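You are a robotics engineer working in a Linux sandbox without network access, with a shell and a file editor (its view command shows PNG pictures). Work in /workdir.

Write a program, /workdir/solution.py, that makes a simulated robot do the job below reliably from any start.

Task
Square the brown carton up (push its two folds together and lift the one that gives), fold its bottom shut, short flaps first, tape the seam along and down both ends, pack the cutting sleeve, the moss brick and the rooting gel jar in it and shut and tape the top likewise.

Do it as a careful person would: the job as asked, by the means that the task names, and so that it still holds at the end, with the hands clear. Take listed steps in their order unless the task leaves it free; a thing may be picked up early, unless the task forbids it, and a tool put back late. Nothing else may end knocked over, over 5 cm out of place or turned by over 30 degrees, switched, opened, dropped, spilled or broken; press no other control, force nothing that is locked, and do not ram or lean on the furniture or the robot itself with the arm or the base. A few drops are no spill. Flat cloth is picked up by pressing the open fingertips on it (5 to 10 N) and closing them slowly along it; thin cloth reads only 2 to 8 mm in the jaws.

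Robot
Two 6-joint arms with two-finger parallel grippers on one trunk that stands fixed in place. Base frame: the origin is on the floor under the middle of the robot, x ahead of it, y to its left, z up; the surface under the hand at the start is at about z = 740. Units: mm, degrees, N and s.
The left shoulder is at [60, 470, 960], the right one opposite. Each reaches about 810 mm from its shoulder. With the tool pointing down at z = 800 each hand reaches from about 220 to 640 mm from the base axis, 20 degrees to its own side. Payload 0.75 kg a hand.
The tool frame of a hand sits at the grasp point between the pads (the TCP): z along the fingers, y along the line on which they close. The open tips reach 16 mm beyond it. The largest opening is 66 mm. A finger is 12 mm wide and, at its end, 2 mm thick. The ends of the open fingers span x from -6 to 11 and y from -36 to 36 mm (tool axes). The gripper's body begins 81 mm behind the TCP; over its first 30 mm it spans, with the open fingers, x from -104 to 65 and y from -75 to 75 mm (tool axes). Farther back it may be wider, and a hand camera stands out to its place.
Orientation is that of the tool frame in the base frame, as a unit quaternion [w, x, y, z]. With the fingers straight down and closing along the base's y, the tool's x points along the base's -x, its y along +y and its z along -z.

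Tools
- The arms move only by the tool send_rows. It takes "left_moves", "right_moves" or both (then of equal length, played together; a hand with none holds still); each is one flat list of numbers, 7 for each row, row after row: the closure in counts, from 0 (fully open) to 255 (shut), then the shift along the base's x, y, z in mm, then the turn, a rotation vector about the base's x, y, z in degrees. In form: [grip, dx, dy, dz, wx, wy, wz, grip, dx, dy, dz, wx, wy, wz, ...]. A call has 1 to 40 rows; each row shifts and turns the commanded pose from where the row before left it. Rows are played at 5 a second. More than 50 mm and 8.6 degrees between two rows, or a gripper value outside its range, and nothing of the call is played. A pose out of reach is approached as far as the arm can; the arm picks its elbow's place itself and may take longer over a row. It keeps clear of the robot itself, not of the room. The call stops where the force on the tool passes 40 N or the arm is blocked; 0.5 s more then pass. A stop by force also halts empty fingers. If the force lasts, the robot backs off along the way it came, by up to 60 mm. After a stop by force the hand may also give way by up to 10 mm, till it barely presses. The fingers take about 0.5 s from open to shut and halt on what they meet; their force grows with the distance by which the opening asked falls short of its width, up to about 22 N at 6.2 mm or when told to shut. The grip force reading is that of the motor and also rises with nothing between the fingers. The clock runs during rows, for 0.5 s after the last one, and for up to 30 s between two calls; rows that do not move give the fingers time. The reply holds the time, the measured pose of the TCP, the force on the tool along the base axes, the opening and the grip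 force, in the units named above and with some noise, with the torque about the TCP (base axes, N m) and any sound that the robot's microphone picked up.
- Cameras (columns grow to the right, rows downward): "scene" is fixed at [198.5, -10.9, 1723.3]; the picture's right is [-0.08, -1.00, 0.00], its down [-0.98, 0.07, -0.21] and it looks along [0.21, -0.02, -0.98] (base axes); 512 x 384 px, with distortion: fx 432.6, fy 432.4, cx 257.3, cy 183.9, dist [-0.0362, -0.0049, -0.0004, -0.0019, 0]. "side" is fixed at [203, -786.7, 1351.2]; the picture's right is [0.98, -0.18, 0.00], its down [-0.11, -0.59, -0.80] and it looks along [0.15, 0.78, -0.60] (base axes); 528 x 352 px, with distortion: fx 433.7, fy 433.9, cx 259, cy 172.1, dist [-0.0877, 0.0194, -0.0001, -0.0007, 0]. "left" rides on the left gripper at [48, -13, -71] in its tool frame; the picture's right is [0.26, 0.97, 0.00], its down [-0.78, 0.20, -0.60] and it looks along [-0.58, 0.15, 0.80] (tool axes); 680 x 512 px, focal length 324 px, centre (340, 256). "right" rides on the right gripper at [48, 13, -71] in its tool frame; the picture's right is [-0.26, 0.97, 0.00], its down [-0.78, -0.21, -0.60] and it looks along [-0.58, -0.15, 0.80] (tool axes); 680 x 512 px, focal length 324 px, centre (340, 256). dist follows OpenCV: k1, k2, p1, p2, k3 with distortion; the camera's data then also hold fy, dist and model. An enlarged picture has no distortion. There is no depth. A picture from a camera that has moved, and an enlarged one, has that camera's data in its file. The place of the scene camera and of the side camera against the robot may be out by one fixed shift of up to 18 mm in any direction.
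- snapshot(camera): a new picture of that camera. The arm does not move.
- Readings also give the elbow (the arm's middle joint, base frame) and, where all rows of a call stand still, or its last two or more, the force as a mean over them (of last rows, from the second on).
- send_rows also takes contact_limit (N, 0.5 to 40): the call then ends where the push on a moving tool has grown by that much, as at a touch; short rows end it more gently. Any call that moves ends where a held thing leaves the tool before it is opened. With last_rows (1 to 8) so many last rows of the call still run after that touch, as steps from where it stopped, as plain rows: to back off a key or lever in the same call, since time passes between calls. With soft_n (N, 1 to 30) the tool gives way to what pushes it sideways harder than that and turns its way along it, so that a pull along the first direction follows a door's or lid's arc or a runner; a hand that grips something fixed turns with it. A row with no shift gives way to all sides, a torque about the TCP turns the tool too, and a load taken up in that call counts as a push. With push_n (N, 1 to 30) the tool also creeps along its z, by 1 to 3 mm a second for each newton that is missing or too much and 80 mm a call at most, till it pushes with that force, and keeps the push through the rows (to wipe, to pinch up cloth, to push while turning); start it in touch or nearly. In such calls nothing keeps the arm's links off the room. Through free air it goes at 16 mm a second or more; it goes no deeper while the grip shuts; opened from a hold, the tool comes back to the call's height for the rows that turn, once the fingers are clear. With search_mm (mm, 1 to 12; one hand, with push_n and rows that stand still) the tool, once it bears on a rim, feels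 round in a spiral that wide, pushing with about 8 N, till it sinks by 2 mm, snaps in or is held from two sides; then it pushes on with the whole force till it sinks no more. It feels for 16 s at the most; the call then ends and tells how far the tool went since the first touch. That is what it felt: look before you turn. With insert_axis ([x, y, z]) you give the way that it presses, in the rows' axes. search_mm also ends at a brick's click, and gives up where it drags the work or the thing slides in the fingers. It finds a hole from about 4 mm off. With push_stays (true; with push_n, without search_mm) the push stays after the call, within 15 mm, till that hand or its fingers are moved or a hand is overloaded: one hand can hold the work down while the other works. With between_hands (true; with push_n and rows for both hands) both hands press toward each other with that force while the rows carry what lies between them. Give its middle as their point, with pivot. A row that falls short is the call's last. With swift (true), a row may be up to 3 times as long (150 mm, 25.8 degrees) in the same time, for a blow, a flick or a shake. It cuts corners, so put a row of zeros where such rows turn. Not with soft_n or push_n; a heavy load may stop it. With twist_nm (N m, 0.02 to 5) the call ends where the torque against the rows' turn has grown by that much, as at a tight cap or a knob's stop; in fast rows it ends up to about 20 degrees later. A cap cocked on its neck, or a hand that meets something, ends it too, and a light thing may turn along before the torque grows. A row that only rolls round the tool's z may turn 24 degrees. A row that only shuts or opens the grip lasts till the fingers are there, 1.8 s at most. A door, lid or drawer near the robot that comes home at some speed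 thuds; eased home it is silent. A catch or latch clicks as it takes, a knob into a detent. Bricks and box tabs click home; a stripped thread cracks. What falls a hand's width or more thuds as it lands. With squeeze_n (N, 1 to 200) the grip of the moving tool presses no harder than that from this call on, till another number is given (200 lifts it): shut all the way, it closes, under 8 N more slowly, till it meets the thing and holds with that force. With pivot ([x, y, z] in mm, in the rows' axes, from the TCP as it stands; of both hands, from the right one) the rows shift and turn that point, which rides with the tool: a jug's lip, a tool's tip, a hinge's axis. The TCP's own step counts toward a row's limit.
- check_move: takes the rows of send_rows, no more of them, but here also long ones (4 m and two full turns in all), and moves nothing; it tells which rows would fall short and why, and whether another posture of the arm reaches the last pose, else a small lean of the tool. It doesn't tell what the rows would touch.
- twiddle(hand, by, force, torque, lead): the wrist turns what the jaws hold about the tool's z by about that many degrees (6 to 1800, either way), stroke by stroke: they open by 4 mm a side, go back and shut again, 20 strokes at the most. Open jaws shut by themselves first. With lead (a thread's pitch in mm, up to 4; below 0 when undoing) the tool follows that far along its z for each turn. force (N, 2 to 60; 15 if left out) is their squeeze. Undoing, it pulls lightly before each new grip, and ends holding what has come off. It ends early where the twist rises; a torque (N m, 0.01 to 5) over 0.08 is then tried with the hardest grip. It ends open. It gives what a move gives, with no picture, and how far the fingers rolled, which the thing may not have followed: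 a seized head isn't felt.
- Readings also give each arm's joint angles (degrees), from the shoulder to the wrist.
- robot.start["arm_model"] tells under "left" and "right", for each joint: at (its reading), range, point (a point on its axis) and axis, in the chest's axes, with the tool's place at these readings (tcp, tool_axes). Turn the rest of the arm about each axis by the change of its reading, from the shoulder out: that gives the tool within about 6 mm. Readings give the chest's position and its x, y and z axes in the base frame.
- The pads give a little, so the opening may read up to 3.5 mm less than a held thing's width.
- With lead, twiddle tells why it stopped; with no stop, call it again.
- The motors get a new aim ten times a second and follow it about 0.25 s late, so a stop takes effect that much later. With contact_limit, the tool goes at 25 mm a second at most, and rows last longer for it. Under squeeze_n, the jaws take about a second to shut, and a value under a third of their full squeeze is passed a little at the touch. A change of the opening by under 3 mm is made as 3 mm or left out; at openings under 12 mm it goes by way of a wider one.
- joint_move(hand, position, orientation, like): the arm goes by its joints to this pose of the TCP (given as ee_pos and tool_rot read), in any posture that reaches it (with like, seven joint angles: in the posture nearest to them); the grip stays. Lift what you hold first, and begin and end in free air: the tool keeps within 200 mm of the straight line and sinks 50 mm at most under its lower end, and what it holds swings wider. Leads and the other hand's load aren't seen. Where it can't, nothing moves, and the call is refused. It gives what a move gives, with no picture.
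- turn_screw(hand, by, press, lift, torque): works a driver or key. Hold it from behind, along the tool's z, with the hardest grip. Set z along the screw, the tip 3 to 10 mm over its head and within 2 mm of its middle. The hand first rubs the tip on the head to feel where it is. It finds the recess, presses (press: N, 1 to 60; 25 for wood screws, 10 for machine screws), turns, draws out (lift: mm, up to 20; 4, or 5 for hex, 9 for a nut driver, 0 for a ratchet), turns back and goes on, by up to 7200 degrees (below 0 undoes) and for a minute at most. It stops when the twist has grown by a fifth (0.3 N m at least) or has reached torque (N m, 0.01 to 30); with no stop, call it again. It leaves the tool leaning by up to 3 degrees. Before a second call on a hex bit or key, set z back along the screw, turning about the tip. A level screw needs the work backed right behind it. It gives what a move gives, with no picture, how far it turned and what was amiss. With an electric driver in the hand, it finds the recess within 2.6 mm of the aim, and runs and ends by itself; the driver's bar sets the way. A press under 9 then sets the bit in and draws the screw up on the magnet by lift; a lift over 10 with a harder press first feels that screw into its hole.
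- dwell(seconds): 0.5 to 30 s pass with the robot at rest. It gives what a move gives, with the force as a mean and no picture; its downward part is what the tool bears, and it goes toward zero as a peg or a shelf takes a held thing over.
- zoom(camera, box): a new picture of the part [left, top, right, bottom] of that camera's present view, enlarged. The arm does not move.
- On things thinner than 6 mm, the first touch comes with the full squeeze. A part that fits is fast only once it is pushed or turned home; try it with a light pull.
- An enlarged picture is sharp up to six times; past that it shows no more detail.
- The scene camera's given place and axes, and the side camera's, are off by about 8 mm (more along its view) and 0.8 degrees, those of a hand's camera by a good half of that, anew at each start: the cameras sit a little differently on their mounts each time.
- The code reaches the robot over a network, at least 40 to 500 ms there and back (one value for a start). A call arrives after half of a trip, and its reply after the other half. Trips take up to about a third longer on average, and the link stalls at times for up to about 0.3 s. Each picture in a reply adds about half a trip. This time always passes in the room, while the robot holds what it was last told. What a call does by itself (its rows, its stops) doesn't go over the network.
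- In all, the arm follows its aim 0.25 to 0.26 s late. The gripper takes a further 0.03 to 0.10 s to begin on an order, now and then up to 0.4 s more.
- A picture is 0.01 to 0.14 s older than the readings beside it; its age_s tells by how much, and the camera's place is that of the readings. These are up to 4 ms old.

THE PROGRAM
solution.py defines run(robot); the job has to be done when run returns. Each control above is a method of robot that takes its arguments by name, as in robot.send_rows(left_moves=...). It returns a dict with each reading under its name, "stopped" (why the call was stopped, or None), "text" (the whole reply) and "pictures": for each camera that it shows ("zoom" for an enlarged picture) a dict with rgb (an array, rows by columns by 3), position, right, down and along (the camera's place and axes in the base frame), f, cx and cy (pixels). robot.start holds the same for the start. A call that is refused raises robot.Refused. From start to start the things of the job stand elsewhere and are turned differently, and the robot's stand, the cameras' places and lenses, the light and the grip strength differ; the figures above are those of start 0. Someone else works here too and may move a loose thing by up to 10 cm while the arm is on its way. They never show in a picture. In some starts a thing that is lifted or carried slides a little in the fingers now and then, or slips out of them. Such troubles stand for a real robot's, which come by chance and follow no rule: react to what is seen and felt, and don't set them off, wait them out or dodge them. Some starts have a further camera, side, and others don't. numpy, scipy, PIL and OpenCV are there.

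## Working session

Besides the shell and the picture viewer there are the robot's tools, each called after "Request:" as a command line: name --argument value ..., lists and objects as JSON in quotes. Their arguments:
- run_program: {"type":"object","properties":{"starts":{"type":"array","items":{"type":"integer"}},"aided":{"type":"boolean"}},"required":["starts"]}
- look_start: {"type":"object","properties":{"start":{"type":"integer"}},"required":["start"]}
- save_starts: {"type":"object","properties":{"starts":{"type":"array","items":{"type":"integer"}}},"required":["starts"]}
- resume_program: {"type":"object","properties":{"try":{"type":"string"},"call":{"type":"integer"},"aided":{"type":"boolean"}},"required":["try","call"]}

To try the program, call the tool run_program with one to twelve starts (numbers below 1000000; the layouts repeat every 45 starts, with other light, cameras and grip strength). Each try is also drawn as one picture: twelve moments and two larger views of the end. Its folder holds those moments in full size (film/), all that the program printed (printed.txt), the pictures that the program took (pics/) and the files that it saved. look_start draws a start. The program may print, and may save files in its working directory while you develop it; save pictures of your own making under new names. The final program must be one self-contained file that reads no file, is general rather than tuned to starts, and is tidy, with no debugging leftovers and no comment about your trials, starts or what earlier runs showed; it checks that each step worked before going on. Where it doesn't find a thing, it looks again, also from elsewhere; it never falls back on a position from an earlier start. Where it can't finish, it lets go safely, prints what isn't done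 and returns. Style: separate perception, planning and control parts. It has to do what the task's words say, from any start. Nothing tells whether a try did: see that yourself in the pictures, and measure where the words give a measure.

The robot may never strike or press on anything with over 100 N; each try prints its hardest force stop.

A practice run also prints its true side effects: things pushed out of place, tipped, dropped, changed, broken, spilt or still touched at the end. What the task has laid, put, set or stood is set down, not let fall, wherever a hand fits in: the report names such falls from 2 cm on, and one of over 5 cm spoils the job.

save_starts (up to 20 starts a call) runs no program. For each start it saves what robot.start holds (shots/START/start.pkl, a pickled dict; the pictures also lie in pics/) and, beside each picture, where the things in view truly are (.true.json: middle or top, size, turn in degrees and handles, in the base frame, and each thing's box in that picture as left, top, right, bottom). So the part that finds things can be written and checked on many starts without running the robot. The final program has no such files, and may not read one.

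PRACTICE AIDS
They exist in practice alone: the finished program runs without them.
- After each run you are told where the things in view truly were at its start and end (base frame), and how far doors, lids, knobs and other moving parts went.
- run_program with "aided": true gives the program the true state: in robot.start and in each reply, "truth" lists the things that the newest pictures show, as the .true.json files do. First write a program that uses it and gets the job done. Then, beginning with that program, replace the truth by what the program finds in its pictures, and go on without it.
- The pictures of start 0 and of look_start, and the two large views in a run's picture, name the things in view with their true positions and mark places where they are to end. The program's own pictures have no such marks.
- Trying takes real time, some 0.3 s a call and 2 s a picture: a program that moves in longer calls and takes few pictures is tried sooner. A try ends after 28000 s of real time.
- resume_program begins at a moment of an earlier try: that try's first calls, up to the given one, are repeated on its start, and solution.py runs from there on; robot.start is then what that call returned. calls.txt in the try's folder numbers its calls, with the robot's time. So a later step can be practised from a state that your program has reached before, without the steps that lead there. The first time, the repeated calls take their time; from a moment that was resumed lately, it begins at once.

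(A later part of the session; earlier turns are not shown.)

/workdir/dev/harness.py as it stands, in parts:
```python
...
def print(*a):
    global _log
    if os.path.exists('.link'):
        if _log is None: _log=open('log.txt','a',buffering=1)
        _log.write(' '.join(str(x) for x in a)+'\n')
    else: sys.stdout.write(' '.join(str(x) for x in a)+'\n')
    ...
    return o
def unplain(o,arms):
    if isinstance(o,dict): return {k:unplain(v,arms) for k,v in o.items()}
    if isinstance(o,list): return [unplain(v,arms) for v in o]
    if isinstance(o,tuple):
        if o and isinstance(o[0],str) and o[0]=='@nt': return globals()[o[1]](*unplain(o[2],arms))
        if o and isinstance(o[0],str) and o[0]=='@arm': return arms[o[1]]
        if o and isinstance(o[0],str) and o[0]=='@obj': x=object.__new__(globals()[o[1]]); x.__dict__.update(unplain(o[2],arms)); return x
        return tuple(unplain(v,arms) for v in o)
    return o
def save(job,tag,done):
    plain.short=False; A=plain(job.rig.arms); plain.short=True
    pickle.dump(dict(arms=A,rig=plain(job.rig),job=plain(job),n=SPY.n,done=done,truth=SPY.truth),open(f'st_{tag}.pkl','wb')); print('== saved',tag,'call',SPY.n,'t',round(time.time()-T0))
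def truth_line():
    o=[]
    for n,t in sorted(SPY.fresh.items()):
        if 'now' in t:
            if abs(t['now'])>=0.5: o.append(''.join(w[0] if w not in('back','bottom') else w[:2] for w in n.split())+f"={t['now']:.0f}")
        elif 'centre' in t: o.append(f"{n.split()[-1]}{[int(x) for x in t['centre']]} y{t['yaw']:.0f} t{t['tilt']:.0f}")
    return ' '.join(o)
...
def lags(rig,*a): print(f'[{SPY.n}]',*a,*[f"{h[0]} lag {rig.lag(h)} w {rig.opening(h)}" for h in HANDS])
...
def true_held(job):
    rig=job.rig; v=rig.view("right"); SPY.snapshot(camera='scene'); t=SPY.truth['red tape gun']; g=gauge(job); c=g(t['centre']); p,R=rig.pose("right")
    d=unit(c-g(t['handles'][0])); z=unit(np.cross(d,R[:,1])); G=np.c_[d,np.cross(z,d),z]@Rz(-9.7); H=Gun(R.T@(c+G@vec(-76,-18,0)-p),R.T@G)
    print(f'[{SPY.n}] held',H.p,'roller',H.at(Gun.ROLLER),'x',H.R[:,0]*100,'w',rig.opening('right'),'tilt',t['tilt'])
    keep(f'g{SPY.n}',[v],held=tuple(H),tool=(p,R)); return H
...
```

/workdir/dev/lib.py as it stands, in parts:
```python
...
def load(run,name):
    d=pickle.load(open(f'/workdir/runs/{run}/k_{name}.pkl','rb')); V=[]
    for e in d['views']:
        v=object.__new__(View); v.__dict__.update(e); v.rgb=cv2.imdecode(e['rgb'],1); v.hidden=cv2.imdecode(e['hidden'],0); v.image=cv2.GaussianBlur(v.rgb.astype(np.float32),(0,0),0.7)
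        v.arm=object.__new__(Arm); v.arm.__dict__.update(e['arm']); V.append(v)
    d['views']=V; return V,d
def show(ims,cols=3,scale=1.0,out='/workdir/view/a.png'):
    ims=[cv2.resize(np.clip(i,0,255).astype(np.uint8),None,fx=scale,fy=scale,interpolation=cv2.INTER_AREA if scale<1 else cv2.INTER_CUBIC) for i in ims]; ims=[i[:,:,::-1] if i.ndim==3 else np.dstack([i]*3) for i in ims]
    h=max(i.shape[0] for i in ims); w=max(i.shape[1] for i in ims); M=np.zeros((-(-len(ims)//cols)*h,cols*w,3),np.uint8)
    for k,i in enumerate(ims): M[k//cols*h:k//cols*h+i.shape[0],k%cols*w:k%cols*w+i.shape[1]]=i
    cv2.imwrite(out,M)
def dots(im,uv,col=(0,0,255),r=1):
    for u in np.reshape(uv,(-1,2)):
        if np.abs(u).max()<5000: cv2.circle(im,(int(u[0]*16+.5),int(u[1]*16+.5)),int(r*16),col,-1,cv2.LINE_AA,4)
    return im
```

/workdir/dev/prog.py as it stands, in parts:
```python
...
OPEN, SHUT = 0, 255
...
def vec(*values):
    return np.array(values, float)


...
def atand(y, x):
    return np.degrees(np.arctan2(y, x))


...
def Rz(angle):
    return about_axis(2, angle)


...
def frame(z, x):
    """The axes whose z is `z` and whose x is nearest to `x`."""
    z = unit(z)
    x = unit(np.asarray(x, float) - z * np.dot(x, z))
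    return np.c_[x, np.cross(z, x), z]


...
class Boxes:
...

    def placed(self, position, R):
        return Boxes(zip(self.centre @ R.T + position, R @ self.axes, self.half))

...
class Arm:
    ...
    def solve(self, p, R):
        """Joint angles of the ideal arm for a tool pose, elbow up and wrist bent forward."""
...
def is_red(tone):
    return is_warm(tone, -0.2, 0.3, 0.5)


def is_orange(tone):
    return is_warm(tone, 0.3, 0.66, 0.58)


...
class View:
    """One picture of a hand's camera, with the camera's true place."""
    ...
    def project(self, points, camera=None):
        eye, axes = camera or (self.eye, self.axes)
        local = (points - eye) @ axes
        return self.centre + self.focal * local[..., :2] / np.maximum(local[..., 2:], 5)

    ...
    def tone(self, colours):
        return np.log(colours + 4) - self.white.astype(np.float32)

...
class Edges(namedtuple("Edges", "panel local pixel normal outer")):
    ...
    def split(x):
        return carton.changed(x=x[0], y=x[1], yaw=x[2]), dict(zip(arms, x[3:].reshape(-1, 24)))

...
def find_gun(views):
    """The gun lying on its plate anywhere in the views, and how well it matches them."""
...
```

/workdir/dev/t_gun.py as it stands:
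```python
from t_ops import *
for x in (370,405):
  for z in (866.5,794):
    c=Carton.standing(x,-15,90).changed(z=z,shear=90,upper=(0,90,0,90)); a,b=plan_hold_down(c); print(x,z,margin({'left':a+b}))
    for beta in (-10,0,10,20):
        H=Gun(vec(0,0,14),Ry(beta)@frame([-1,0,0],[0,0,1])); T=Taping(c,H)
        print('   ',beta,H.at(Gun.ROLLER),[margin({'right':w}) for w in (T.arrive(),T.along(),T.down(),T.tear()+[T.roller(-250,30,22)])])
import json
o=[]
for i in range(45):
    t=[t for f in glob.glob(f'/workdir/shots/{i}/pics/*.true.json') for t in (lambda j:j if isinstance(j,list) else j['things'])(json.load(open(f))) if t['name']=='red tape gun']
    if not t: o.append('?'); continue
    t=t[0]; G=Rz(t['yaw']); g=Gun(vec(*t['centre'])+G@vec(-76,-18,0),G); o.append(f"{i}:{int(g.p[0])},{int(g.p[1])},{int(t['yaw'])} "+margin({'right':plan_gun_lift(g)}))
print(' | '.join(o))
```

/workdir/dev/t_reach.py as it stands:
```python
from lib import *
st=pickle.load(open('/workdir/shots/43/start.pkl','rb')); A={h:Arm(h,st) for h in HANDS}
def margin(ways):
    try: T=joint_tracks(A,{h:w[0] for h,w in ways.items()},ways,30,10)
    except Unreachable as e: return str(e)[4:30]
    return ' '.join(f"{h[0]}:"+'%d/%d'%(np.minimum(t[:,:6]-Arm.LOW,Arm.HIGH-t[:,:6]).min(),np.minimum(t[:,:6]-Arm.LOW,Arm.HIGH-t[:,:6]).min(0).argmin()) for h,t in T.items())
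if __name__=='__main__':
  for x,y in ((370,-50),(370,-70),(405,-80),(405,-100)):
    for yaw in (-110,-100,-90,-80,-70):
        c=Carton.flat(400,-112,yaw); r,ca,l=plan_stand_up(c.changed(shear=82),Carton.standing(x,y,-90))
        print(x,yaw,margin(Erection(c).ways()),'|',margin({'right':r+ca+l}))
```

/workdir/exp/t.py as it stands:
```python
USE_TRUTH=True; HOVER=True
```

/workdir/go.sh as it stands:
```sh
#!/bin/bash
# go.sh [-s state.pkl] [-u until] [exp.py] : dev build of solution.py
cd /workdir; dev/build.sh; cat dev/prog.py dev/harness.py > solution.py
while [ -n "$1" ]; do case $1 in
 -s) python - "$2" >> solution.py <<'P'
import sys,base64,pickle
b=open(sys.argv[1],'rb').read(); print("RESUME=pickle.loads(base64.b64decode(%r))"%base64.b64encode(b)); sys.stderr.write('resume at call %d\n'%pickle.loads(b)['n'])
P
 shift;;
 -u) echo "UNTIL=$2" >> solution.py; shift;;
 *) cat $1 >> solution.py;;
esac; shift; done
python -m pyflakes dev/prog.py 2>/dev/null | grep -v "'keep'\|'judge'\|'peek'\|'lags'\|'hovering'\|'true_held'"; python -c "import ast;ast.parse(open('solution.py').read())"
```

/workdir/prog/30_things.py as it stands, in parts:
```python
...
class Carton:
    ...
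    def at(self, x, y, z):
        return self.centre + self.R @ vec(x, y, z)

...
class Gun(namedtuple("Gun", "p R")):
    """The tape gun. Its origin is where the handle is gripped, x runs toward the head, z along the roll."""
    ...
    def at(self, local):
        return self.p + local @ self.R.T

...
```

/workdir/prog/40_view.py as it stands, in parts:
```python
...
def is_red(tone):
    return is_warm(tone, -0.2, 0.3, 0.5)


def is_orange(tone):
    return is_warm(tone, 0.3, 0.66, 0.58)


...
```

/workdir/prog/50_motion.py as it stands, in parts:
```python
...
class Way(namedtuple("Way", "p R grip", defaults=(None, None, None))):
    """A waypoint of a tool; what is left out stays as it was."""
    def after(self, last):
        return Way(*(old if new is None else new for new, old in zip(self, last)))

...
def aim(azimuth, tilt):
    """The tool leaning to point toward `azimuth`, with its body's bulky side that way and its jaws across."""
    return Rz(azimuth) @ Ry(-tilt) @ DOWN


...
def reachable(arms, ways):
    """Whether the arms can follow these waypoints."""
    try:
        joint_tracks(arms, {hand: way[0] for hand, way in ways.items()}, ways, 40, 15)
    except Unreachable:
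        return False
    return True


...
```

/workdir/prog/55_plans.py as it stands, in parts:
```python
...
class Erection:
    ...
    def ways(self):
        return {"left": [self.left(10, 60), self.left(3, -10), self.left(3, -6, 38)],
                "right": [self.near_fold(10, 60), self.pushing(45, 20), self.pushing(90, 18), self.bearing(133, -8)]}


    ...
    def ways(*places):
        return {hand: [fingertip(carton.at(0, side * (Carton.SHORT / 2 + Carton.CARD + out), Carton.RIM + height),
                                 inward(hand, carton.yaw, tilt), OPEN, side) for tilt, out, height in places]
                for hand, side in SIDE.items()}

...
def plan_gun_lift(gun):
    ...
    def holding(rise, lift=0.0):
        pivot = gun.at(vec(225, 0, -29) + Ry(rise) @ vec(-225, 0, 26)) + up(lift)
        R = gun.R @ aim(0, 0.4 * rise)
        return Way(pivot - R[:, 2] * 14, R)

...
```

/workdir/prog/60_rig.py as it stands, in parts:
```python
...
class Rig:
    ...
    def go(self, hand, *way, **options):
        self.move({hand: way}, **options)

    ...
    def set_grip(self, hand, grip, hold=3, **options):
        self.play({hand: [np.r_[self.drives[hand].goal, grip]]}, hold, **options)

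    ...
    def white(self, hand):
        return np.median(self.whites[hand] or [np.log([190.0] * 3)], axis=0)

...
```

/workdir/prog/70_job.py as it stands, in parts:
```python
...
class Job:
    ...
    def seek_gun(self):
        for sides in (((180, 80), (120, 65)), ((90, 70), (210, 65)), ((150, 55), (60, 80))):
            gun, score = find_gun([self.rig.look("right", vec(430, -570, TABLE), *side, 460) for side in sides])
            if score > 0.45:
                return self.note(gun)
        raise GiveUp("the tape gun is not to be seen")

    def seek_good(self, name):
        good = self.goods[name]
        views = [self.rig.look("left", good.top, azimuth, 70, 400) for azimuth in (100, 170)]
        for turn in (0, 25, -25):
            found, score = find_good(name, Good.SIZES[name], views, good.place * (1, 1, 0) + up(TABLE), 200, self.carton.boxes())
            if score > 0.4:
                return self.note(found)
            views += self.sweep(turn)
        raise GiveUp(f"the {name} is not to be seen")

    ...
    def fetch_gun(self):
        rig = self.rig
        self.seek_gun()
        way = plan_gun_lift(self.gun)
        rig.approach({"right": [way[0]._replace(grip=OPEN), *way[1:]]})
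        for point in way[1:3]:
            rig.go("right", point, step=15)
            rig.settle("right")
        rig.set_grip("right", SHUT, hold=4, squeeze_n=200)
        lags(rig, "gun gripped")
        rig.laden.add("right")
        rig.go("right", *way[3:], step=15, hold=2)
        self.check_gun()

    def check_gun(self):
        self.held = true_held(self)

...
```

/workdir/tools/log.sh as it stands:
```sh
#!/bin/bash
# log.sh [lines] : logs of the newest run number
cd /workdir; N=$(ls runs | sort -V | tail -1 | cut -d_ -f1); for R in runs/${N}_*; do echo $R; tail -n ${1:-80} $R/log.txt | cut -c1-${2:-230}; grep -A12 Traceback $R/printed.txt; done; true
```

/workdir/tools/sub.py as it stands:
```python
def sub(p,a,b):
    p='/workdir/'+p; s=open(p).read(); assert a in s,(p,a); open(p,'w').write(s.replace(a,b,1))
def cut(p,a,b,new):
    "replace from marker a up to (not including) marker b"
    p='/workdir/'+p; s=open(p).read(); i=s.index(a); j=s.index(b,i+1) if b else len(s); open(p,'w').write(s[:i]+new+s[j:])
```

```bash
cd /workdir && cat > /tmp/e1.py <<'P'
from sub import *
sub('prog/55_plans.py','aim(0, 0.4 * rise)','aim(0, 0.55 * rise)')
sub('prog/50_motion.py','{hand: way[0] for hand, way in ways.items()}, ways, 40','{hand: way[0].after(Way(grip=OPEN)) for hand, way in ways.items()}, ways, 40')
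sub('dev/t_reach.py','{h:w[0] for','{h:w[0].after(Way(grip=0)) for')
P
PYTHONPATH=tools python /tmp/e1.py; ./go.sh -s runs/066_start21/st_05.pkl exp/t.py; cd dev; python t_gun.py | tail -1
```

```text
? | ? | ? | 3:409,-665,-26 r:12/4 | 4:350,-681,-4 r:16/4 | ? | ? | ? | ? | ? | 10:234,-621,-7 r:6/4 | 11:351,-660,18 r:17/4 | 12:301,-506,19 r:7/4 | 13:299,-624,12 r:11/4 | ? | 15:380,-542,-16 r:7/4 | ? | ? | ? | ? | 20:367,-626,-12 r:10/4 | ? | ? | ? | ? | 25:280,-564,-6 r:6/4 | 26:324,-661,-16 r:10/4 | ? | ? | 29:377,-509,-12 r:6/4 | ? | ? | ? | ? | 34:357,-495,-6 r:5/4 | ? | 36:317,-684,-3 r:16/4 | ? | 38:312,-616,11 r:11/4 | ? | ? | ? | 42:449,-677,22 r:28/4 | 43:394,-578,0 r:11/4 | ?resume at call 238
```

Request:
resume_program --try "066_start21" --call 238 --aided true

```text
start 21: the program ran to its end; ended at 678 s after 94 calls; force stops 0; side effects: none; picture: runs/072_start21/film.png
truly, at the start (base frame, mm): brown carton middle [373.0, -171.0, 742.0], turned -61.0 degrees; cutting sleeve middle [512.0, 83.0, 759.0], turned -121.0 degrees; brown carton inside top [335.0, -193.0, 818.0], turned -61.0 degrees; moss brick middle [402.0, 82.0, 756.0], turned -91.0 degrees; rooting gel jar middle [319.0, 129.0, 760.0], turned -123.0 degrees; brown carton front bottom flap middle [296.0, -214.0, 742.0], turned to 0.0 degrees (shut 90.0, open 0.0); brown carton back bottom flap middle [369.0, -345.0, 751.0], turned to 0.0 degrees (shut 90.0, open 0.0); brown carton left bottom flap middle [282.0, -182.0, 748.0], turned to 0.0 degrees (shut 90.0, open 0.0); brown carton back wall middle [447.0, -302.0, 751.0], turned to 178.0 degrees (shut 90.0, open 0.0); brown carton left wall middle [356.0, -140.0, 748.0], turned to 2.0 degrees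 (shut 90.0, open 0.0); brown carton right bottom flap middle [390.0, -374.0, 744.0], turned to -0.0 degrees (shut 90.0, open 0.0); brown carton right wall middle [464.0, -332.0, 744.0], turned to 2.0 degrees (shut 90.0, open 0.0); brown carton front top flap middle [451.0, -127.0, 742.0], turned to 0.0 degrees (shut 90.0, open 0.0); brown carton left top flap middle [430.0, -99.0, 748.0], turned to 0.0 degrees (shut 90.0, open 0.0); brown carton back top flap middle [524.0, -258.0, 751.0], turned to 0.0 degrees (shut 90.0, open 0.0); brown carton right top flap middle [538.0, -291.0, 744.0], turned to -0.0 degrees (shut 90.0, open 0.0)
truly, at the end (base frame, mm): brown carton middle [297.0, -15.0, 866.0], turned -90.0 degrees; cutting sleeve middle [556.0, 263.0, 759.0], turned -90.0 degrees; brown carton inside top [373.0, -14.0, 911.0], turned -90.0 degrees; moss brick middle [470.0, 252.0, 756.0], turned 0.0 degrees; rooting gel jar middle [379.0, 253.0, 760.0], turned -123.0 degrees; brown carton front bottom flap middle [327.0, -14.0, 940.0], turned to 53.6 degrees (shut 90.0, open 0.0); brown carton left bottom flap middle [374.0, 61.0, 906.0], turned to 100.5 degrees (shut 90.0, open 0.0); brown carton back bottom flap middle [420.0, -12.0, 940.0], turned to 53.6 degrees (shut 90.0, open 0.0); brown carton left wall middle [373.0, 99.0, 866.0], turned to 90.8 degrees (shut 90.0, open 0.0); red tape gun middle [373.0, -556.0, 769.0], turned 26.0 degrees; brown carton right bottom flap middle [373.0, -87.0, 907.0], turned to 99.9 degrees (shut 90.0, open 0.0); brown carton back wall middle [450.0, -12.0, 866.0], turned to 89.2 degrees (shut 90.0, open 0.0); brown carton left top flap middle [373.0, 99.0, 782.0], turned to 0.0 degrees (shut 90.0, open 0.0);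 brown carton right wall middle [374.0, -125.0, 866.0], turned to 90.8 degrees (shut 90.0, open 0.0); brown carton front top flap middle [297.0, -15.0, 778.0], turned to 0.1 degrees (shut 90.0, open 0.0); brown carton back top flap middle [450.0, -12.0, 778.0], turned to 0.9 degrees (shut 90.0, open 0.0)
truly, parts that move: brown carton front bottom flap turns from 90 (shut) to 0 (open) degrees: 0 at the start, -1.4 to 91 on the way, 53.6 at the end; brown carton back bottom flap turns from 90 (shut) to 0 (open) degrees: 0 at the start, -1.4 to 91 on the way, 53.6 at the end; brown carton left bottom flap turns from 90 (shut) to 0 (open) degrees: 0 at the start, 0 to 169.9 on the way, 100.5 at the end; brown carton back wall turns from 90 (shut) to 0 (open) degrees: 178 at the start, 87.6 to 178 on the way, 89.2 at the end; brown carton left wall turns from 90 (shut) to 0 (open) degrees: 2 at the start, 2 to 92.4 on the way, 90.8 at the end; brown carton right bottom flap turns from 90 (shut) to 0 (open) degrees: -0 at the start, -0 to 170.8 on the way, 99.9 at the end; brown carton right wall turns from 90 (shut) to 0 (open) degrees: 2 at the start, 2 to 92.4 on the way, 90.8 at the end; brown carton front top flap turns from 90 (shut) to 0 (open) degrees: 0 at the start, -0.9 to 0.9 on the way, 0.1 at the end
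```

```bash
cd /workdir && tools/log.sh
```

```text
runs/072_start21
## short_flaps
[245] STOPPED stopped in row 29 (left hand): the held thing left the tool; the commanded pose is now the measured one
[247] short l lag [ 3.6 -1.4  5.8] w 9.0 r lag [2.4 0.6 5.2] w 9.5
[248]  | TRUE babof=-1 batf=2 baw=96 carton[299, -21, 868] y-91 t90 sleeve[556, 263, 759] y-90 t0 fbof=-1 lbof=170 lw=84 brick[470, 252, 756] y0 t0 rbof=170 rw=84 jar[379, 253, 760] y-123 t0
[254] TRUE [373.2 -29.3 866.5 -92.1  87.9] [ -1.4 109.8  -1.4 109.7] [ 0.4 -0.   1.3  0. ] tilt 90 ERR [ 0.5 -0.  -0.3  0.3 -1. ] [ -0.  -24.   -0.1 -34. ] 0.54
== saved 06 call 254 t 30
## long_flaps
[266] TRUE [370.2 -11.6 866.5  43.9  92.8] [ -1.4 100.5  -1.4 100. ] [ 1.5  0.  -0.9 -0. ] tilt 90 ERR [ 0.3 -0.2  1.   0.1 -0.4] [ 0.6  1.5 -1.2  3.5] 0.67
[279] TRUE [371.5 -14.6 866.5  -0.1  90.4] [  1.5 100.5   1.4  99.9] [-0.4  0.  -0.9 -0. ] tilt 90 ERR [-0.6  0.3  1.3  0.   0.3] [-1.9  2.8  0.5  4.9] 0.69
[288] long l lag [ 7.2 -2.  18. ] w 66.0 r lag [ 5.5  3.1 17.6] w 66.1
[289]  | TRUE babof=91 baw=90 carton[376, 65, 866] y-180 t90 leaflet[713, 136, 873] y-86 t0 sleeve[556, 263, 759] y-90 t0 fbof=91 ftf=-0 lbof=100 lw=90 brick[470, 252, 756] y0 t0 rbof=100 rw=90
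[295] TRUE [373.7 -13.1 866.5  -0.1  90.4] [ 53.7 100.6  53.7 100. ] [ 0.5  0.  -0.4 -0. ] tilt 90 ERR [-0.2 -0.6 -1.7  0.2 -0.8] [ -3.1 -18.7  -0.3 -29.3] 0.61
[306] TRUE [369.2 -16.8 866.5  43.9  91.8] [ 53.6 100.5  53.6 100. ] [ 0.5  0.  -0.1 -0. ] tilt 90 ERR [ 0.1 -1.1 -0.7 -0.6 -0. ] [-0.8 -5.5  0.1 -6.6] 0.66
[319] TRUE [372.7 -14.3 866.5  89.9  91.1] [ 53.6 100.5  53.6  99.9] [ 0.9  0.   0.1 -0. ] tilt 90 ERR [ 1.1  0.5 -2.1  0.1 -0.5] [-0.   2.4 -1.7  2.5] 0.75
== saved 07 call 319 t 208
## tape_half
Traceback (most recent call last):
  File "solution.py", line 1925, in run
    getattr(job,name)(*args)
    ~~~~~~~~~~~~~~~~~^^^^^^^
  File "solution.py", line 1806, in tape_half
    self.fetch_gun()
    ~~~~~~~~~~~~~~^^
  File "solution.py", line 1779, in fetch_gun
    self.seek_gun()
    ~~~~~~~~~~~~~^^
  File "solution.py", line 1618, in seek_gun
    raise GiveUp("the tape gun is not to be seen")
<run_path>.GiveUp: the tape gun is not to be seen

[332] error | TRUE babof=54 batf=1 baw=89 carton[297, -15, 866] y-90 t90 sleeve[556, 263, 759] y-90 t0 fbof=54 lbof=100 lw=91 brick[470, 252, 756] y0 t0 gun[373, -556, 769] y26 t0 rbof=100 rw=91 jar[379, 253, 760] y-123 t0
```

```bash
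cd /workdir && ls runs/072_start21/pics | tail -30 | tr '\n' ' '; cat > tools/pics.py <<'P'
import sys,glob,cv2,numpy as np
run,a,b=sys.argv[1],int(sys.argv[2]),int(sys.argv[3]); cols=int(sys.argv[4]) if len(sys.argv)>4 else 3; sc=float(sys.argv[5]) if len(sys.argv)>5 else 0.6; pat=sys.argv[6] if len(sys.argv)>6 else '[lr]'
F=[f for f in sorted(glob.glob(f'/workdir/runs/{run}*/pics/*_{pat}*.png')) if a<=int(f.split('/')[-1].split('_')[0])<=b]; print([f.split('/')[-1] for f in F])
I=[cv2.resize(cv2.imread(f),(int(680*sc),int(512*sc)),interpolation=cv2.INTER_AREA) for f in F]; I+=[I[0]*0]*(-len(I)%cols)
cv2.imwrite('/workdir/view/a.png',np.vstack([np.hstack(I[i:i+cols]) for i in range(0,len(I),cols)]))
P
```

```text
351_left.json 351_left.png 353_right.json 353_right.png 354_scene.json 354_scene.png 360_left.json 360_left.png 361_right.json 361_right.png 364_left.json 364_left.png 366_right.json 366_right.png 367_scene.json 367_scene.png 369_right.json 369_right.png 371_right.json 371_right.png 373_right.json 373_right.png 375_right.json 375_right.png 377_right.json 377_right.png 379_right.json 379_right.png 380_scene.json 380_scene.png 
```

```bash
cd /workdir && python tools/pics.py 072 369 379
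```

```text
['369_right.png', '371_right.png', '373_right.png', '375_right.png', '377_right.png', '379_right.png']
```

View /workdir/view/a.png

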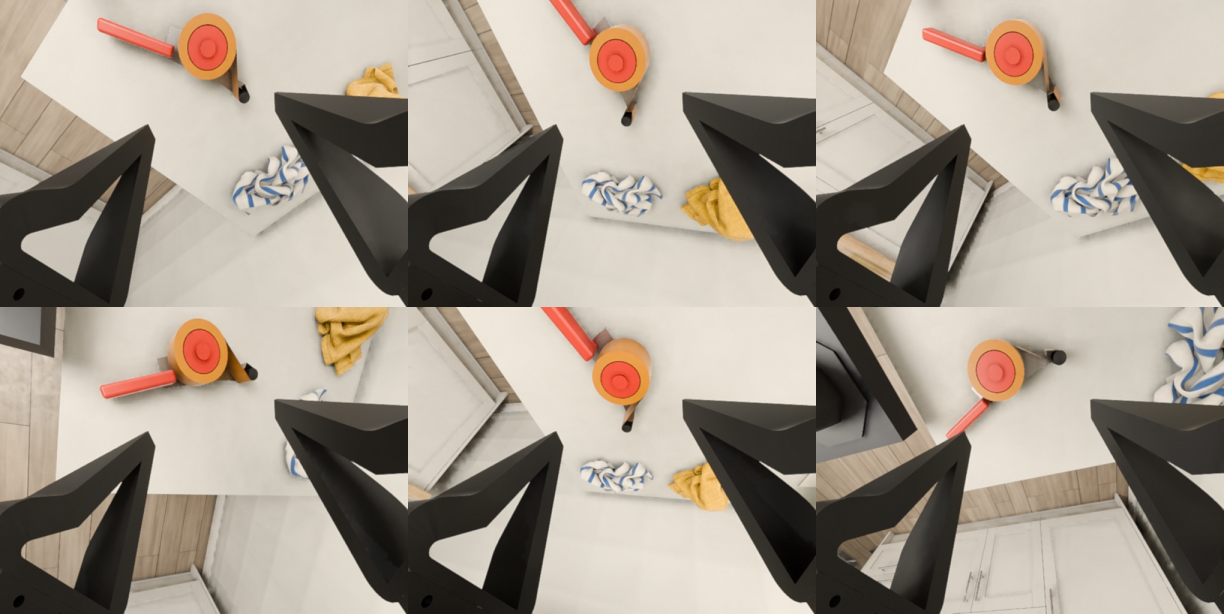

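```bash
cd /workdir && cat runs/072_start21/pics/369_right.json | head -c 600; echo; cat >> dev/lib.py <<'P'
import json
def state(path):
    "arms, rig dict and job dict of a checkpoint"
    src=open('/workdir/dev/harness.py').read(); import prog; ns=dict(vars(prog)); exec(src[src.index('def unplain'):src.index('def save(')],ns)
    R=pickle.load(open('/workdir/runs/'+path,'rb')); arms=ns['unplain'](R['arms'],None); job=ns['unplain'](R['job'],arms); job.rig=ns['unplain'](R['rig'],arms); job.truth=R['truth']; return job
def picview(job,f,opening=66):
    j=json.load(open(f[:-4]+'.json')); h='left' if 'left' in f.split('/')[-1] else 'right'; arm=job.rig.arms[h]
    R=frame(j['along'],j['right'])@arm.eye_axes.T; q=arm.solve(vec(*j['position'])-R@arm.eye,R)
    v=View(dict(rgb=cv2.imread(f)[:,:,::-1].copy(),**j),arm,q,opening,([],[])); v.white=job.rig.white(h); return v
P
cd dev; cat > t_g2.py <<'P'
from lib import *
job=state('072_start21/st_07.pkl'); print(job.gun.p)
V=[picview(job,f'/workdir/runs/072_start21/pics/{n}_right.png') for n in (369,371)]
g,s=find_gun(V); print(g.p,atand(g.R[1,0],g.R[0,0]),s,job.truth['red tape gun'])
ims=[]
for v in V:
    t=v.tone(v.image); im=v.rgb.copy(); im[is_red(t)]=(255,0,255); im[is_orange(t)]=(0,255,255)
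    for b in Gun.RED+Gun.ORANGE: dots(im,v.project(g.at(b)),(0,0,0))
    ims.append(im[:256])
show(ims,2)
P
python t_g2.py
```

```text
{"position": [354.7, -568.8, 1189.8], "right": [0.6793, 0.7133, 0.1722], "down": [0.5663, -0.6588, 0.4952], "along": [0.4668, -0.2389, -0.8515], "f": 324.0, "cx": 340.0, "cy": 256.0, "age_s": 0.037}
[ 306.6 -606.   769. ]
[ 307.6 -605.2  769. ] 26.0 0.4551302843550654 {'name': 'red tape gun', 'centre': [373.0, -556.0, 769.0], 'size': [307.0, 125.0, 58.0], 'yaw': 26.0, 'tilt': 0, 'foot_top_z': [740.0, 798.0], 'handles': [[297.0, -613.0, 769.0]]}
```

View /workdir/view/a.png

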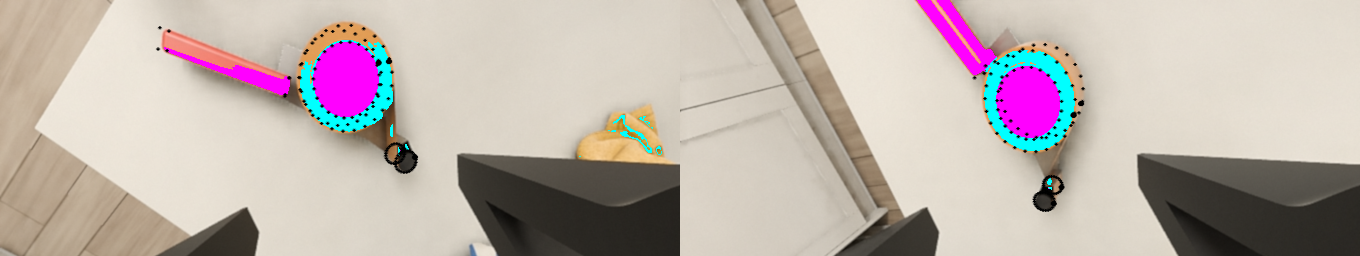

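```bash
cd /workdir && cat > /tmp/e1.py <<'P'
from sub import *
sub('prog/40_view.py','-0.2, 0.3, 0.5)','-0.2, 0.3, 0.33)')
sub('prog/40_view.py','0.3, 0.66, 0.58)','0.3, 0.66, 0.42)')
sub('prog/70_job.py','if score > 0.45:','if score > 0.4:')
P
PYTHONPATH=tools python /tmp/e1.py; ./go.sh -s runs/072_start21/st_07.pkl exp/t.py; cd dev; python t_g2.py
```

```text
[ 306.6 -606.   769. ]
[ 306.8 -605.7  769. ] 26.0 0.7955033268941833 {'name': 'red tape gun', 'centre': [373.0, -556.0, 769.0], 'size': [307.0, 125.0, 58.0], 'yaw': 26.0, 'tilt': 0, 'foot_top_z': [740.0, 798.0], 'handles': [[297.0, -613.0, 769.0]]}resume at call 319
```

Request:
resume_program --try "072_start21" --call 319 --aided true

```text
start 21: the program ran to its end; ended at 687 s after 22 calls; force stops 0; side effects: swap carton back bottom is still touched; swap carton front bottom is still touched; tape gun is still touched; picture: runs/073_start21/film.png
truly, at the start (base frame, mm): brown carton middle [373.0, -171.0, 742.0], turned -61.0 degrees; cutting sleeve middle [512.0, 83.0, 759.0], turned -121.0 degrees; brown carton inside top [335.0, -193.0, 818.0], turned -61.0 degrees; moss brick middle [402.0, 82.0, 756.0], turned -91.0 degrees; rooting gel jar middle [319.0, 129.0, 760.0], turned -123.0 degrees; brown carton front bottom flap middle [296.0, -214.0, 742.0], turned to 0.0 degrees (shut 90.0, open 0.0); brown carton back bottom flap middle [369.0, -345.0, 751.0], turned to 0.0 degrees (shut 90.0, open 0.0); brown carton left bottom flap middle [282.0, -182.0, 748.0], turned to 0.0 degrees (shut 90.0, open 0.0); brown carton back wall middle [447.0, -302.0, 751.0], turned to 178.0 degrees (shut 90.0, open 0.0); brown carton left wall middle [356.0, -140.0, 748.0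], turned to 2.0 degrees (shut 90.0, open 0.0); brown carton right bottom flap middle [390.0, -374.0, 744.0], turned to -0.0 degrees (shut 90.0, open 0.0); brown carton right wall middle [464.0, -332.0, 744.0], turned to 2.0 degrees (shut 90.0, open 0.0); brown carton front top flap middle [451.0, -127.0, 742.0], turned to 0.0 degrees (shut 90.0, open 0.0); brown carton left top flap middle [430.0, -99.0, 748.0], turned to 0.0 degrees (shut 90.0, open 0.0); brown carton back top flap middle [524.0, -258.0, 751.0], turned to 0.0 degrees (shut 90.0, open 0.0); brown carton right top flap middle [538.0, -291.0, 744.0], turned to -0.0 degrees (shut 90.0, open 0.0)
truly, at the end (base frame, mm): brown carton middle [297.0, -15.0, 866.0], turned -90.0 degrees; cutting sleeve middle [556.0, 263.0, 759.0], turned -90.0 degrees; brown carton inside top [374.0, -14.0, 911.0], turned -90.0 degrees; moss brick middle [470.0, 252.0, 756.0], turned 0.0 degrees; rooting gel jar middle [379.0, 253.0, 760.0], turned -123.0 degrees; brown carton left bottom flap middle [374.0, 61.0, 906.0], turned to 100.5 degrees (shut 90.0, open 0.0); brown carton left wall middle [373.0, 99.0, 866.0], turned to 90.8 degrees (shut 90.0, open 0.0); brown carton back bottom flap middle [412.0, -12.0, 917.0], turned to 89.9 degrees (shut 90.0, open 0.0); brown carton front bottom flap middle [335.0, -14.0, 917.0], turned to 90.8 degrees (shut 90.0, open 0.0); red tape gun middle [510.0, -490.0, 944.0], turned 26.0 degrees; brown carton back wall middle [451.0, -12.0, 866.0], turned to 89.2 degrees (shut 90.0, open 0.0); brown carton left top flap middle [373.0, 99.0, 782.0], turned to 0.0 degrees (shut 90.0, open 0.0); brown carton right bottom flap middle [374.0, -87.0, 907.0], turned to 99.9 degrees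 (shut 90.0, open 0.0); brown carton back top flap middle [450.0, -12.0, 778.0], turned to 1.0 degrees (shut 90.0, open 0.0); brown carton front top flap middle [297.0, -15.0, 778.0], turned to 0.1 degrees (shut 90.0, open 0.0); brown carton right wall middle [374.0, -125.0, 866.0], turned to 90.8 degrees (shut 90.0, open 0.0)
truly, parts that move: brown carton front bottom flap turns from 90 (shut) to 0 (open) degrees: 0 at the start, -1.4 to 91 on the way, 90.8 at the end; brown carton back bottom flap turns from 90 (shut) to 0 (open) degrees: 0 at the start, -1.4 to 91 on the way, 89.9 at the end; brown carton left bottom flap turns from 90 (shut) to 0 (open) degrees: 0 at the start, 0 to 169.9 on the way, 100.5 at the end; brown carton back wall turns from 90 (shut) to 0 (open) degrees: 178 at the start, 87.6 to 178 on the way, 89.2 at the end; brown carton left wall turns from 90 (shut) to 0 (open) degrees: 2 at the start, 2 to 92.4 on the way, 90.8 at the end; brown carton right bottom flap turns from 90 (shut) to 0 (open) degrees: -0 at the start, -0 to 170.8 on the way, 99.9 at the end; brown carton right wall turns from 90 (shut) to 0 (open) degrees: 2 at the start, 2 to 92.4 on the way, 90.8 at the end; brown carton front top flap turns from 90 (shut) to 0 (open) degrees: 0 at the start, -0.9 to 0.9 on the way, 0.1 at the end
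```

```bash
cd /workdir && tools/log.sh
```

```text
runs/073_start21
## tape_half
[332] gun gripped l lag [ 0.4 -0.3  1.9] w 65.8 r lag [-1.  -0.5 -0.8] w 21.7
[335] held [ 0.1 -2.5 20.9] roller [-43.2 -30.3 234.1] x [-19.9   2.   98. ] w 21.7 tilt 41
[339] held l lag [ 4.8 -5.7 21. ] w 42.6 r lag [ 0.3  0.3 -5.9] w 21.7
[340]  | TRUE babof=90 batf=1 baw=89 carton[297, -15, 866] y-90 t90 sleeve[556, 263, 759] y-90 t0 fbof=91 lbof=100 lw=91 brick[470, 252, 756] y0 t0 gun[510, -490, 944] y26 t41 rbof=100 rw=91 jar[379, 253, 760] y-123 t0
Traceback (most recent call last):
  File "solution.py", line 1925, in run
    getattr(job,name)(*args)
    ~~~~~~~~~~~~~~~~~^^^^^^^
  File "solution.py", line 1810, in tape_half
    rig.go("right", *Taping(self.carton, self.held).arrive(), step=20, turn=4)
    ~~~~~~^^^^^^^^^^^^^^^^^^^^^^^^^^^^^^^^^^^^^^^^^^^^^^^^^^^^^^^^^^^^^^^^^^^^
  File "solution.py", line 1480, in go
    self.move({hand: way}, **options)
    ~~~~~~~~~^^^^^^^^^^^^^^^^^^^^^^^^
  File "solution.py", line 1477, in move
    self.play(joint_tracks(self.arms, {hand: self.goal(hand) for hand in ways}, ways, step, turn), **options)
              ~~~~~~~~~~~~^^^^^^^^^^^^^^^^^^^^^^^^^^^^^^^^^^^^^^^^^^^^^^^^^^^^^^^^^^^^^^^^^^^^^^^
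  File "solution.py", line 934, in joint_tracks
    q = arms[hand].joints(p + (end.p - p) * share, rotation(turns[hand] * share) @ R)
  File "solution.py", line 290, in joints
    raise Unreachable(f"the {self.hand} arm's joints do not allow {p.round()}")
<run_path>.Unreachable: the right arm's joints do not allow [ 376. -171. 1200.]

[341] error | TRUE babof=90 batf=1 baw=89 carton[297, -15, 866] y-90 t90 sleeve[556, 263, 759] y-90 t0 fbof=91 lbof=100 lw=91 brick[470, 252, 756] y0 t0 gun[510, -490, 944] y26 t41 rbof=100 rw=91 jar[379, 253, 760] y-123 t0
```

```bash
cd /workdir && cat > /tmp/e1.py <<'P'
from sub import *
sub('dev/harness.py','Rz(-9.7); H=Gun(R.T@(c+G@vec(-76,-18,0)-p)','Rz(-10.9); H=Gun(R.T@(c+G@vec(-81.3,-17.9,0)-p)')
sub('prog/70_job.py','''        rig.set_grip("right", SHUT, hold=4, squeeze_n=200)
        lags(rig, "gun gripped")
        rig.laden.add("right")
        rig.go("right", *way[3:], step=15, hold=2)
''','''        rig.set_grip("right", SHUT, hold=6, squeeze_n=8)
        lags(rig, "gun gripped")
        rig.laden.add("right")
        rig.go("right", *way[3:-1], step=15)
        rig.set_grip("right", SHUT, squeeze_n=200)
        self.check_gun()
        rig.go("right", way[-1], step=15)
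''')
P
PYTHONPATH=tools python /tmp/e1.py; ./go.sh -s runs/072_start21/st_07.pkl exp/t.py
```

```text
resume at call 319
```

Request:
resume_program --try "072_start21" --call 319 --aided true

```text
start 21: the program ran to its end; ended at 1017 s after 176 calls; force stops 0; side effects: none; picture: runs/074_start21/film.png
truly, at the start (base frame, mm): brown carton middle [373.0, -171.0, 742.0], turned -61.0 degrees; cutting sleeve middle [512.0, 83.0, 759.0], turned -121.0 degrees; brown carton inside top [335.0, -193.0, 818.0], turned -61.0 degrees; moss brick middle [402.0, 82.0, 756.0], turned -91.0 degrees; rooting gel jar middle [319.0, 129.0, 760.0], turned -123.0 degrees; brown carton front bottom flap middle [296.0, -214.0, 742.0], turned to 0.0 degrees (shut 90.0, open 0.0); brown carton back bottom flap middle [369.0, -345.0, 751.0], turned to 0.0 degrees (shut 90.0, open 0.0); brown carton left bottom flap middle [282.0, -182.0, 748.0], turned to 0.0 degrees (shut 90.0, open 0.0); brown carton back wall middle [447.0, -302.0, 751.0], turned to 178.0 degrees (shut 90.0, open 0.0); brown carton left wall middle [356.0, -140.0, 748.0], turned to 2.0 degrees (shut 90.0, open 0.0); brown carton right bottom flap middle [390.0, -374.0, 744.0], turned to -0.0 degrees (shut 90.0, open 0.0); brown carton right wall middle [464.0, -332.0, 744.0], turned to 2.0 degrees (shut 90.0, open 0.0); brown carton front top flap middle [451.0, -127.0, 742.0], turned to 0.0 degrees (shut 90.0, open 0.0); brown carton left top flap middle [430.0, -99.0, 748.0], turned to 0.0 degrees (shut 90.0, open 0.0); brown carton back top flap middle [524.0, -258.0, 751.0], turned to 0.0 degrees (shut 90.0, open 0.0); brown carton right top flap middle [538.0, -291.0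, 744.0], turned to -0.0 degrees (shut 90.0, open 0.0)
truly, at the end (base frame, mm): brown carton middle [451.0, -9.0, 866.0], turned 90.0 degrees; cutting sleeve middle [556.0, 263.0, 759.0], turned -90.0 degrees; brown carton inside top [374.0, -9.0, 911.0], turned 90.0 degrees; moss brick middle [470.0, 252.0, 756.0], turned 0.0 degrees; rooting gel jar middle [379.0, 253.0, 760.0], turned -123.0 degrees; brown carton right bottom flap middle [374.0, 64.0, 905.0], turned to 102.3 degrees (shut 90.0, open 0.0); brown carton left bottom flap middle [374.0, -85.0, 905.0], turned to 103.1 degrees (shut 90.0, open 0.0); brown carton back bottom flap middle [335.0, -11.0, 916.0], turned to 91.0 degrees (shut 90.0, open 0.0); brown carton right wall middle [373.0, 102.0, 866.0], turned to 90.6 degrees (shut 90.0, open 0.0); brown carton left wall middle [374.0, -122.0, 866.0], turned to 90.6 degrees (shut 90.0, open 0.0); brown carton front bottom flap middle [413.0, -9.0, 916.0], turned to 90.9 degrees (shut 90.0, open 0.0); brown carton back wall middle [297.0, -12.0, 866.0], turned to 89.4 degrees (shut 90.0, open 0.0); brown carton right top flap middle [373.0, 102.0, 782.0], turned to -0.0 degrees (shut 90.0, open 0.0); brown carton left top flap middle [374.0, -122.0, 782.0], turned to 0.0 degrees (shut 90.0, open 0.0); brown carton back top flap middle [298.0, -12.0, 778.0], turned to 0.6 degrees (shut 90.0, open 0.0); brown carton front top flap middle [451.0, -9.0, 778.0], turned to 0.1 degrees (shut 90.0, open 0.0)
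truly, parts that move: brown carton front bottom flap turns from 90 (shut) to 0 (open) degrees: 0 at the start, 0 to 91.2 on the way, 90.9 at the end; brown carton back bottom flap turns from 90 (shut) to 0 (open) degrees: 0 at the start, 0 to 91 on the way, 91 at the end; brown carton left bottom flap turns from 90 (shut) to 0 (open) degrees: 0 at the start, 0 to 103.1 on the way, 103.1 at the end; brown carton back wall turns from 90 (shut) to 0 (open) degrees: 178 at the start, 89.2 to 178 on the way, 89.4 at the end; brown carton left wall turns from 90 (shut) to 0 (open) degrees: 2 at the start, 2 to 90.8 on the way, 90.6 at the end; brown carton right bottom flap turns from 90 (shut) to 0 (open) degrees: -0 at the start, -0 to 106.3 on the way, 102.3 at the end; brown carton right wall turns from 90 (shut) to 0 (open) degrees: 2 at the start, 2 to 90.8 on the way, 90.6 at the end; brown carton front top flap turns from 90 (shut) to 0 (open) degrees: 0 at the start, -1.4 to 1.2 on the way, 0.1 at the end
```

```bash
cd /workdir && sed -i 's/^def truth_line():/def truth_line(all=False):/; s/        if .now. in t:$/        if not all and (n.endswith("wall") or any(w in n for w in ("leaflet","sleeve","brick","jar"))) and not globals().get("GOODS"): continue\n        if "now" in t:/' dev/harness.py; tools/log.sh
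```

```text
runs/074_start21
## tape_half
[334] gun gripped l lag [ 0.6 -0.6  1.2] w 65.8 r lag [-1.1  0.6 -1.1] w 21.8
[338] held [ 4.1 -0.7 17.9] roller [ 42.8 -36.5 230.8] x [17.9 -1.7 98.4] w 21.7 tilt 62
[341] held [ 4.4 -1.6 17.1] roller [ 44.  -35.5 230.2] x [18.3 -0.9 98.3] w 21.7 tilt 63
[348] held l lag [ 3.  -6.4 20.9] w 42.1 r lag [-1.1  1.5 -4.5] w 21.7
[349]  | TRUE babof=90 batf=1 baw=89 carton[297, -15, 866] y-90 t90 sleeve[556, 263, 759] y-90 t0 fbof=91 lbof=100 lw=91 brick[470, 252, 756] y0 t0 gun[486, -498, 922] y27 t63 rbof=100 rw=91 jar[379, 253, 760] y-123 t0
[355] held [ 4.9 -0.4 16. ] roller [ 44.7 -34.5 229. ] x [18.4 -1.  98.3] w 21.7 tilt 90
[359] along ['rip', 'rip', 'rip', 'rip'] l lag [ 3.  -6.1 20.3] w 42.1 r lag [-2.4 -3.2  8.4] w 21.7
[360]  | TRUE babof=91 batf=1 baw=89 carton[297, -14, 866] y-90 t90 sleeve[556, 263, 759] y-90 t0 fbof=91 lbof=100 lw=91 brick[470, 252, 756] y0 t0 gun[372, -294, 946] y89 t89 rbof=106 rw=91 jar[379, 253, 760] y-123 t0
[362] held [ 4.2 -0.6 16.8] roller [ 45.5 -35.4 229.4] x [19.1 -1.3 98.2] w 21.7 tilt 89
[363] down ['rip', 'rip'] l lag [ 4.4 -5.2 21.4] w 42.1 r lag [  1.1 -10.4   8.3] w 21.7
[364]  | TRUE babof=91 batf=2 baw=89 carton[298, -9, 871] y-90 t90 sleeve[556, 263, 759] y-90 t0 fbof=91 ftf=-1 lbof=101 lw=91 brick[470, 252, 756] y0 t0 gun[378, -273, 935] y88 t89 rbof=106 rw=91 jar[379, 253, 760] y-123 t0
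[366] held [ 3.7 -0.1 16.4] roller [ 43.2 -39.2 228.6] x [18.3 -3.3 98.3] w 21.7 tilt 89
[367] tear ['snap'] l lag [ 3.  -6.1 20.3] w 42.1 r lag [-3.4 -3.4  5.7] w 21.7
[368]  | TRUE babof=91 batf=1 baw=89 carton[296, -13, 866] y-90 t90 sleeve[556, 263, 759] y-90 t0 fbof=91 lbof=101 lw=91 brick[470, 252, 756] y0 t0 gun[370, -372, 986] y90 t90 rbof=106 rw=91 jar[379, 253, 760] y-123 t0
[370] held [ 3.8 -0.1 16. ] roller [ 44.2 -39.9 227.9] x [18.7 -3.6 98.2] w 21.7 tilt 90
[375] held [ 4.6 -2.5 18.4] roller [ 44.9 -40.9 230.5] x [18.6 -3.  98.2] w 21.8 tilt 63
[379] gun back [ 305.2 -606.7  769. ] | TRUE babof=91 batf=1 baw=89 carton[296, -13, 866] y-90 t90 sleeve[556, 263, 759] y-90 t0 fbof=91 lbof=101 lw=91 brick[470, 252, 756] y0 t0 gun[375, -562, 769] y27 t0 rbof=106 rw=91 jar[379, 
[384] TRUE [372.2 -12.6 866.5  89.9  91.1] [ 90.8 100.7  91.2 106.3] [ 0.9  0.   0.4 -0. ] tilt 90 ERR [ 0.  -0.7  0.8  0.2 -0.7] [  0.1  -7.    1.4 -23.6] 0.66
== saved 08 call 384 t 163
## about
[396] TRUE [370.2 -17.8 866.5 136.9  90.4] [ 90.8 100.7  91.1 105.8] [ 1.3  0.  -1.3 -0. ] tilt 90 ERR [-0.8 -1.9  1.1 -0.9  0.5] [ 2.8 24.1  2.8  0.5] 0.6
[409] TRUE [373.2 -15.3 866.5 189.9  91.2] [ 90.8 100.5  91.1 105.4] [ 1.4  0.  -1.4 -0. ] tilt 90 ERR [ 0.1 -1.   1.1 -0.  -0.6] [1.1 3.6 3.5 0.4] 0.64
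[420] TRUE [369.5 -15.3 866.5 226.9  90.4] [ 90.8 100.5  91.1 105.2] [ 1.   0.  -0.8 -0. ] tilt 90 ERR [-0.6 -0.3  1.3 -0.5  0.2] [ 4.2 13.9  3.2  0.2] 0.6
[433] TRUE [372.7 -14.1 866.5 269.9  90.7] [ 90.8 100.5  91.1 104.8] [ 1.   0.  -0.2 -0. ] tilt 90 ERR [ 0.4  0.1  1.2 -0.3 -0.2] [ 3.9  7.7 -0.2  0.4] 0.68
== saved 09 call 433 t 272
## tape_half
[447] gun gripped l lag [ 2.4 -2.  -1.1] w 65.9 r lag [-1.4  0.   1. ] w 21.8
[451] held [ 5.2 -1.3 16.3] roller [ 41.8 -34.8 230. ] x [16.9 -0.7 98.6] w 21.7 tilt 62
[454] held [ 4.5 -1.4 15.8] roller [ 41.5 -33.9 229.6] x [17.1 -0.2 98.5] w 21.7 tilt 63
[459] held l lag [ 1.4 -6.8 20.8] w 41.9 r lag [-0.7 -0.8 -4.3] w 21.7
[460]  | TRUE babof=91 batf=1 baw=89 carton[451, -13, 866] y90 t90 sleeve[556, 263, 759] y-90 t0 fbof=91 lbof=100 lw=91 brick[470, 252, 756] y0 t0 gun[489, -504, 925] y27 t62 rbof=105 rw=91 jar[379, 253, 760] y-123 t0
[466] held [ 5.2 -0.7 14.2] roller [ 41.1 -35.1 227.9] x [16.6 -1.1 98.6] w 21.7 tilt 90
[470] along ['rip', 'rip', 'rip', 'rip'] l lag [ 1.4 -7.4 20.1] w 41.9 r lag [-2.4 -4.6  7.6] w 21.7
[471]  | TRUE babof=91 batf=1 baw=89 carton[451, -13, 866] y90 t90 sleeve[556, 263, 759] y-90 t0 fbof=91 lbof=102 lw=91 brick[470, 252, 756] y0 t0 gun[373, -296, 946] y90 t90 rbof=103 rw=91 jar[379, 253, 760] y-123 t0
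[473] held [ 3.7  0.3 14.6] roller [ 41.8 -35.6 227.6] x [17.6 -1.8 98.4] w 21.7 tilt 90
[474] down ['rip', 'rip'] l lag [ 2.8 -6.6 21.3] w 41.8 r lag [  0.7 -11.9   8.7] w 21.7
[475]  | TRUE babof=91 batf=-1 baw=89 carton[453, -7, 871] y90 t90 sleeve[556, 263, 759] y-90 t0 fbof=91 ftf=1 lbof=103 lw=91 brick[470, 252, 756] y0 t0 gun[377, -274, 936] y88 t89 rbof=103 rw=91 jar[379, 253, 760] y-123 t0
[477] held [ 4.1  0.1 14.5] roller [ 42.9 -36.  227.4] x [17.9 -1.9 98.4] w 21.7 tilt 89
[478] tear ['snap'] l lag [ 1.4 -7.4 20.1] w 41.9 r lag [-4.6 -4.2  5.9] w 21.7
[479]  | TRUE babof=91 batf=0 baw=89 carton[451, -10, 866] y90 t90 sleeve[556, 263, 759] y-90 t0 fbof=91 lbof=103 lw=91 brick[470, 252, 756] y0 t0 gun[370, -373, 986] y89 t90 rbof=102 rw=91 jar[379, 253, 760] y-123 t0
[481] held [ 4.  -0.3 13.9] roller [ 42.7 -36.7 226.7] x [17.9 -2.1 98.4] w 21.7 tilt 90
[486] held [ 4.5 -1.7 15.8] roller [ 42.6 -37.5 228.8] x [17.6 -1.8 98.4] w 21.7 tilt 62
[490] gun back [ 309.3 -612.1  769. ] | TRUE babof=91 batf=1 baw=89 carton[451, -9, 866] y90 t90 sleeve[556, 263, 759] y-90 t0 fbof=91 lbof=103 lw=91 brick[470, 252, 756] y0 t0 gun[375, -568, 769] y29 t0 rbof=102 rw=91 jar[379, 25
[495] TRUE [373.  -11.3 866.5 269.9  91.1] [ 91.  103.1  90.9 102.3] [ 0.6  0.   0.1 -0. ] tilt 90 ERR [ 0.6 -0.1  0.9  0.2 -0.6] [  3.8 -13.1   2.5 -18.3] 0.57
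== saved 10 call 495 t 431
```

```bash
cd /workdir/dev && ls ../runs/074_start21/k_* | xargs -n1 basename | tr '\n' ' '; cat > t_s.py <<'P'
from lib import *
run=sys.argv[1]; ims=[]
for n in sys.argv[2:]:
    V,d=load(run,n); ims+=[v.rgb for v in V]
show(ims,3 if len(ims)>4 or len(ims)==3 else 2,0.75 if len(ims)>4 or len(ims)==3 else 1)
P
python t_s.py 074_start21 o384 o495 g341 g362
```

```text
k_g338.pkl k_g341.pkl k_g355.pkl k_g362.pkl k_g366.pkl k_g370.pkl k_g375.pkl k_g451.pkl k_g454.pkl k_g466.pkl k_g473.pkl k_g477.pkl k_g481.pkl k_g486.pkl k_h345.pkl k_h388.pkl k_h401.pkl k_h412.pkl k_h425.pkl k_h456.pkl k_o384.pkl k_o396.pkl k_o409.pkl k_o420.pkl k_o433.pkl k_o495.pkl 
```

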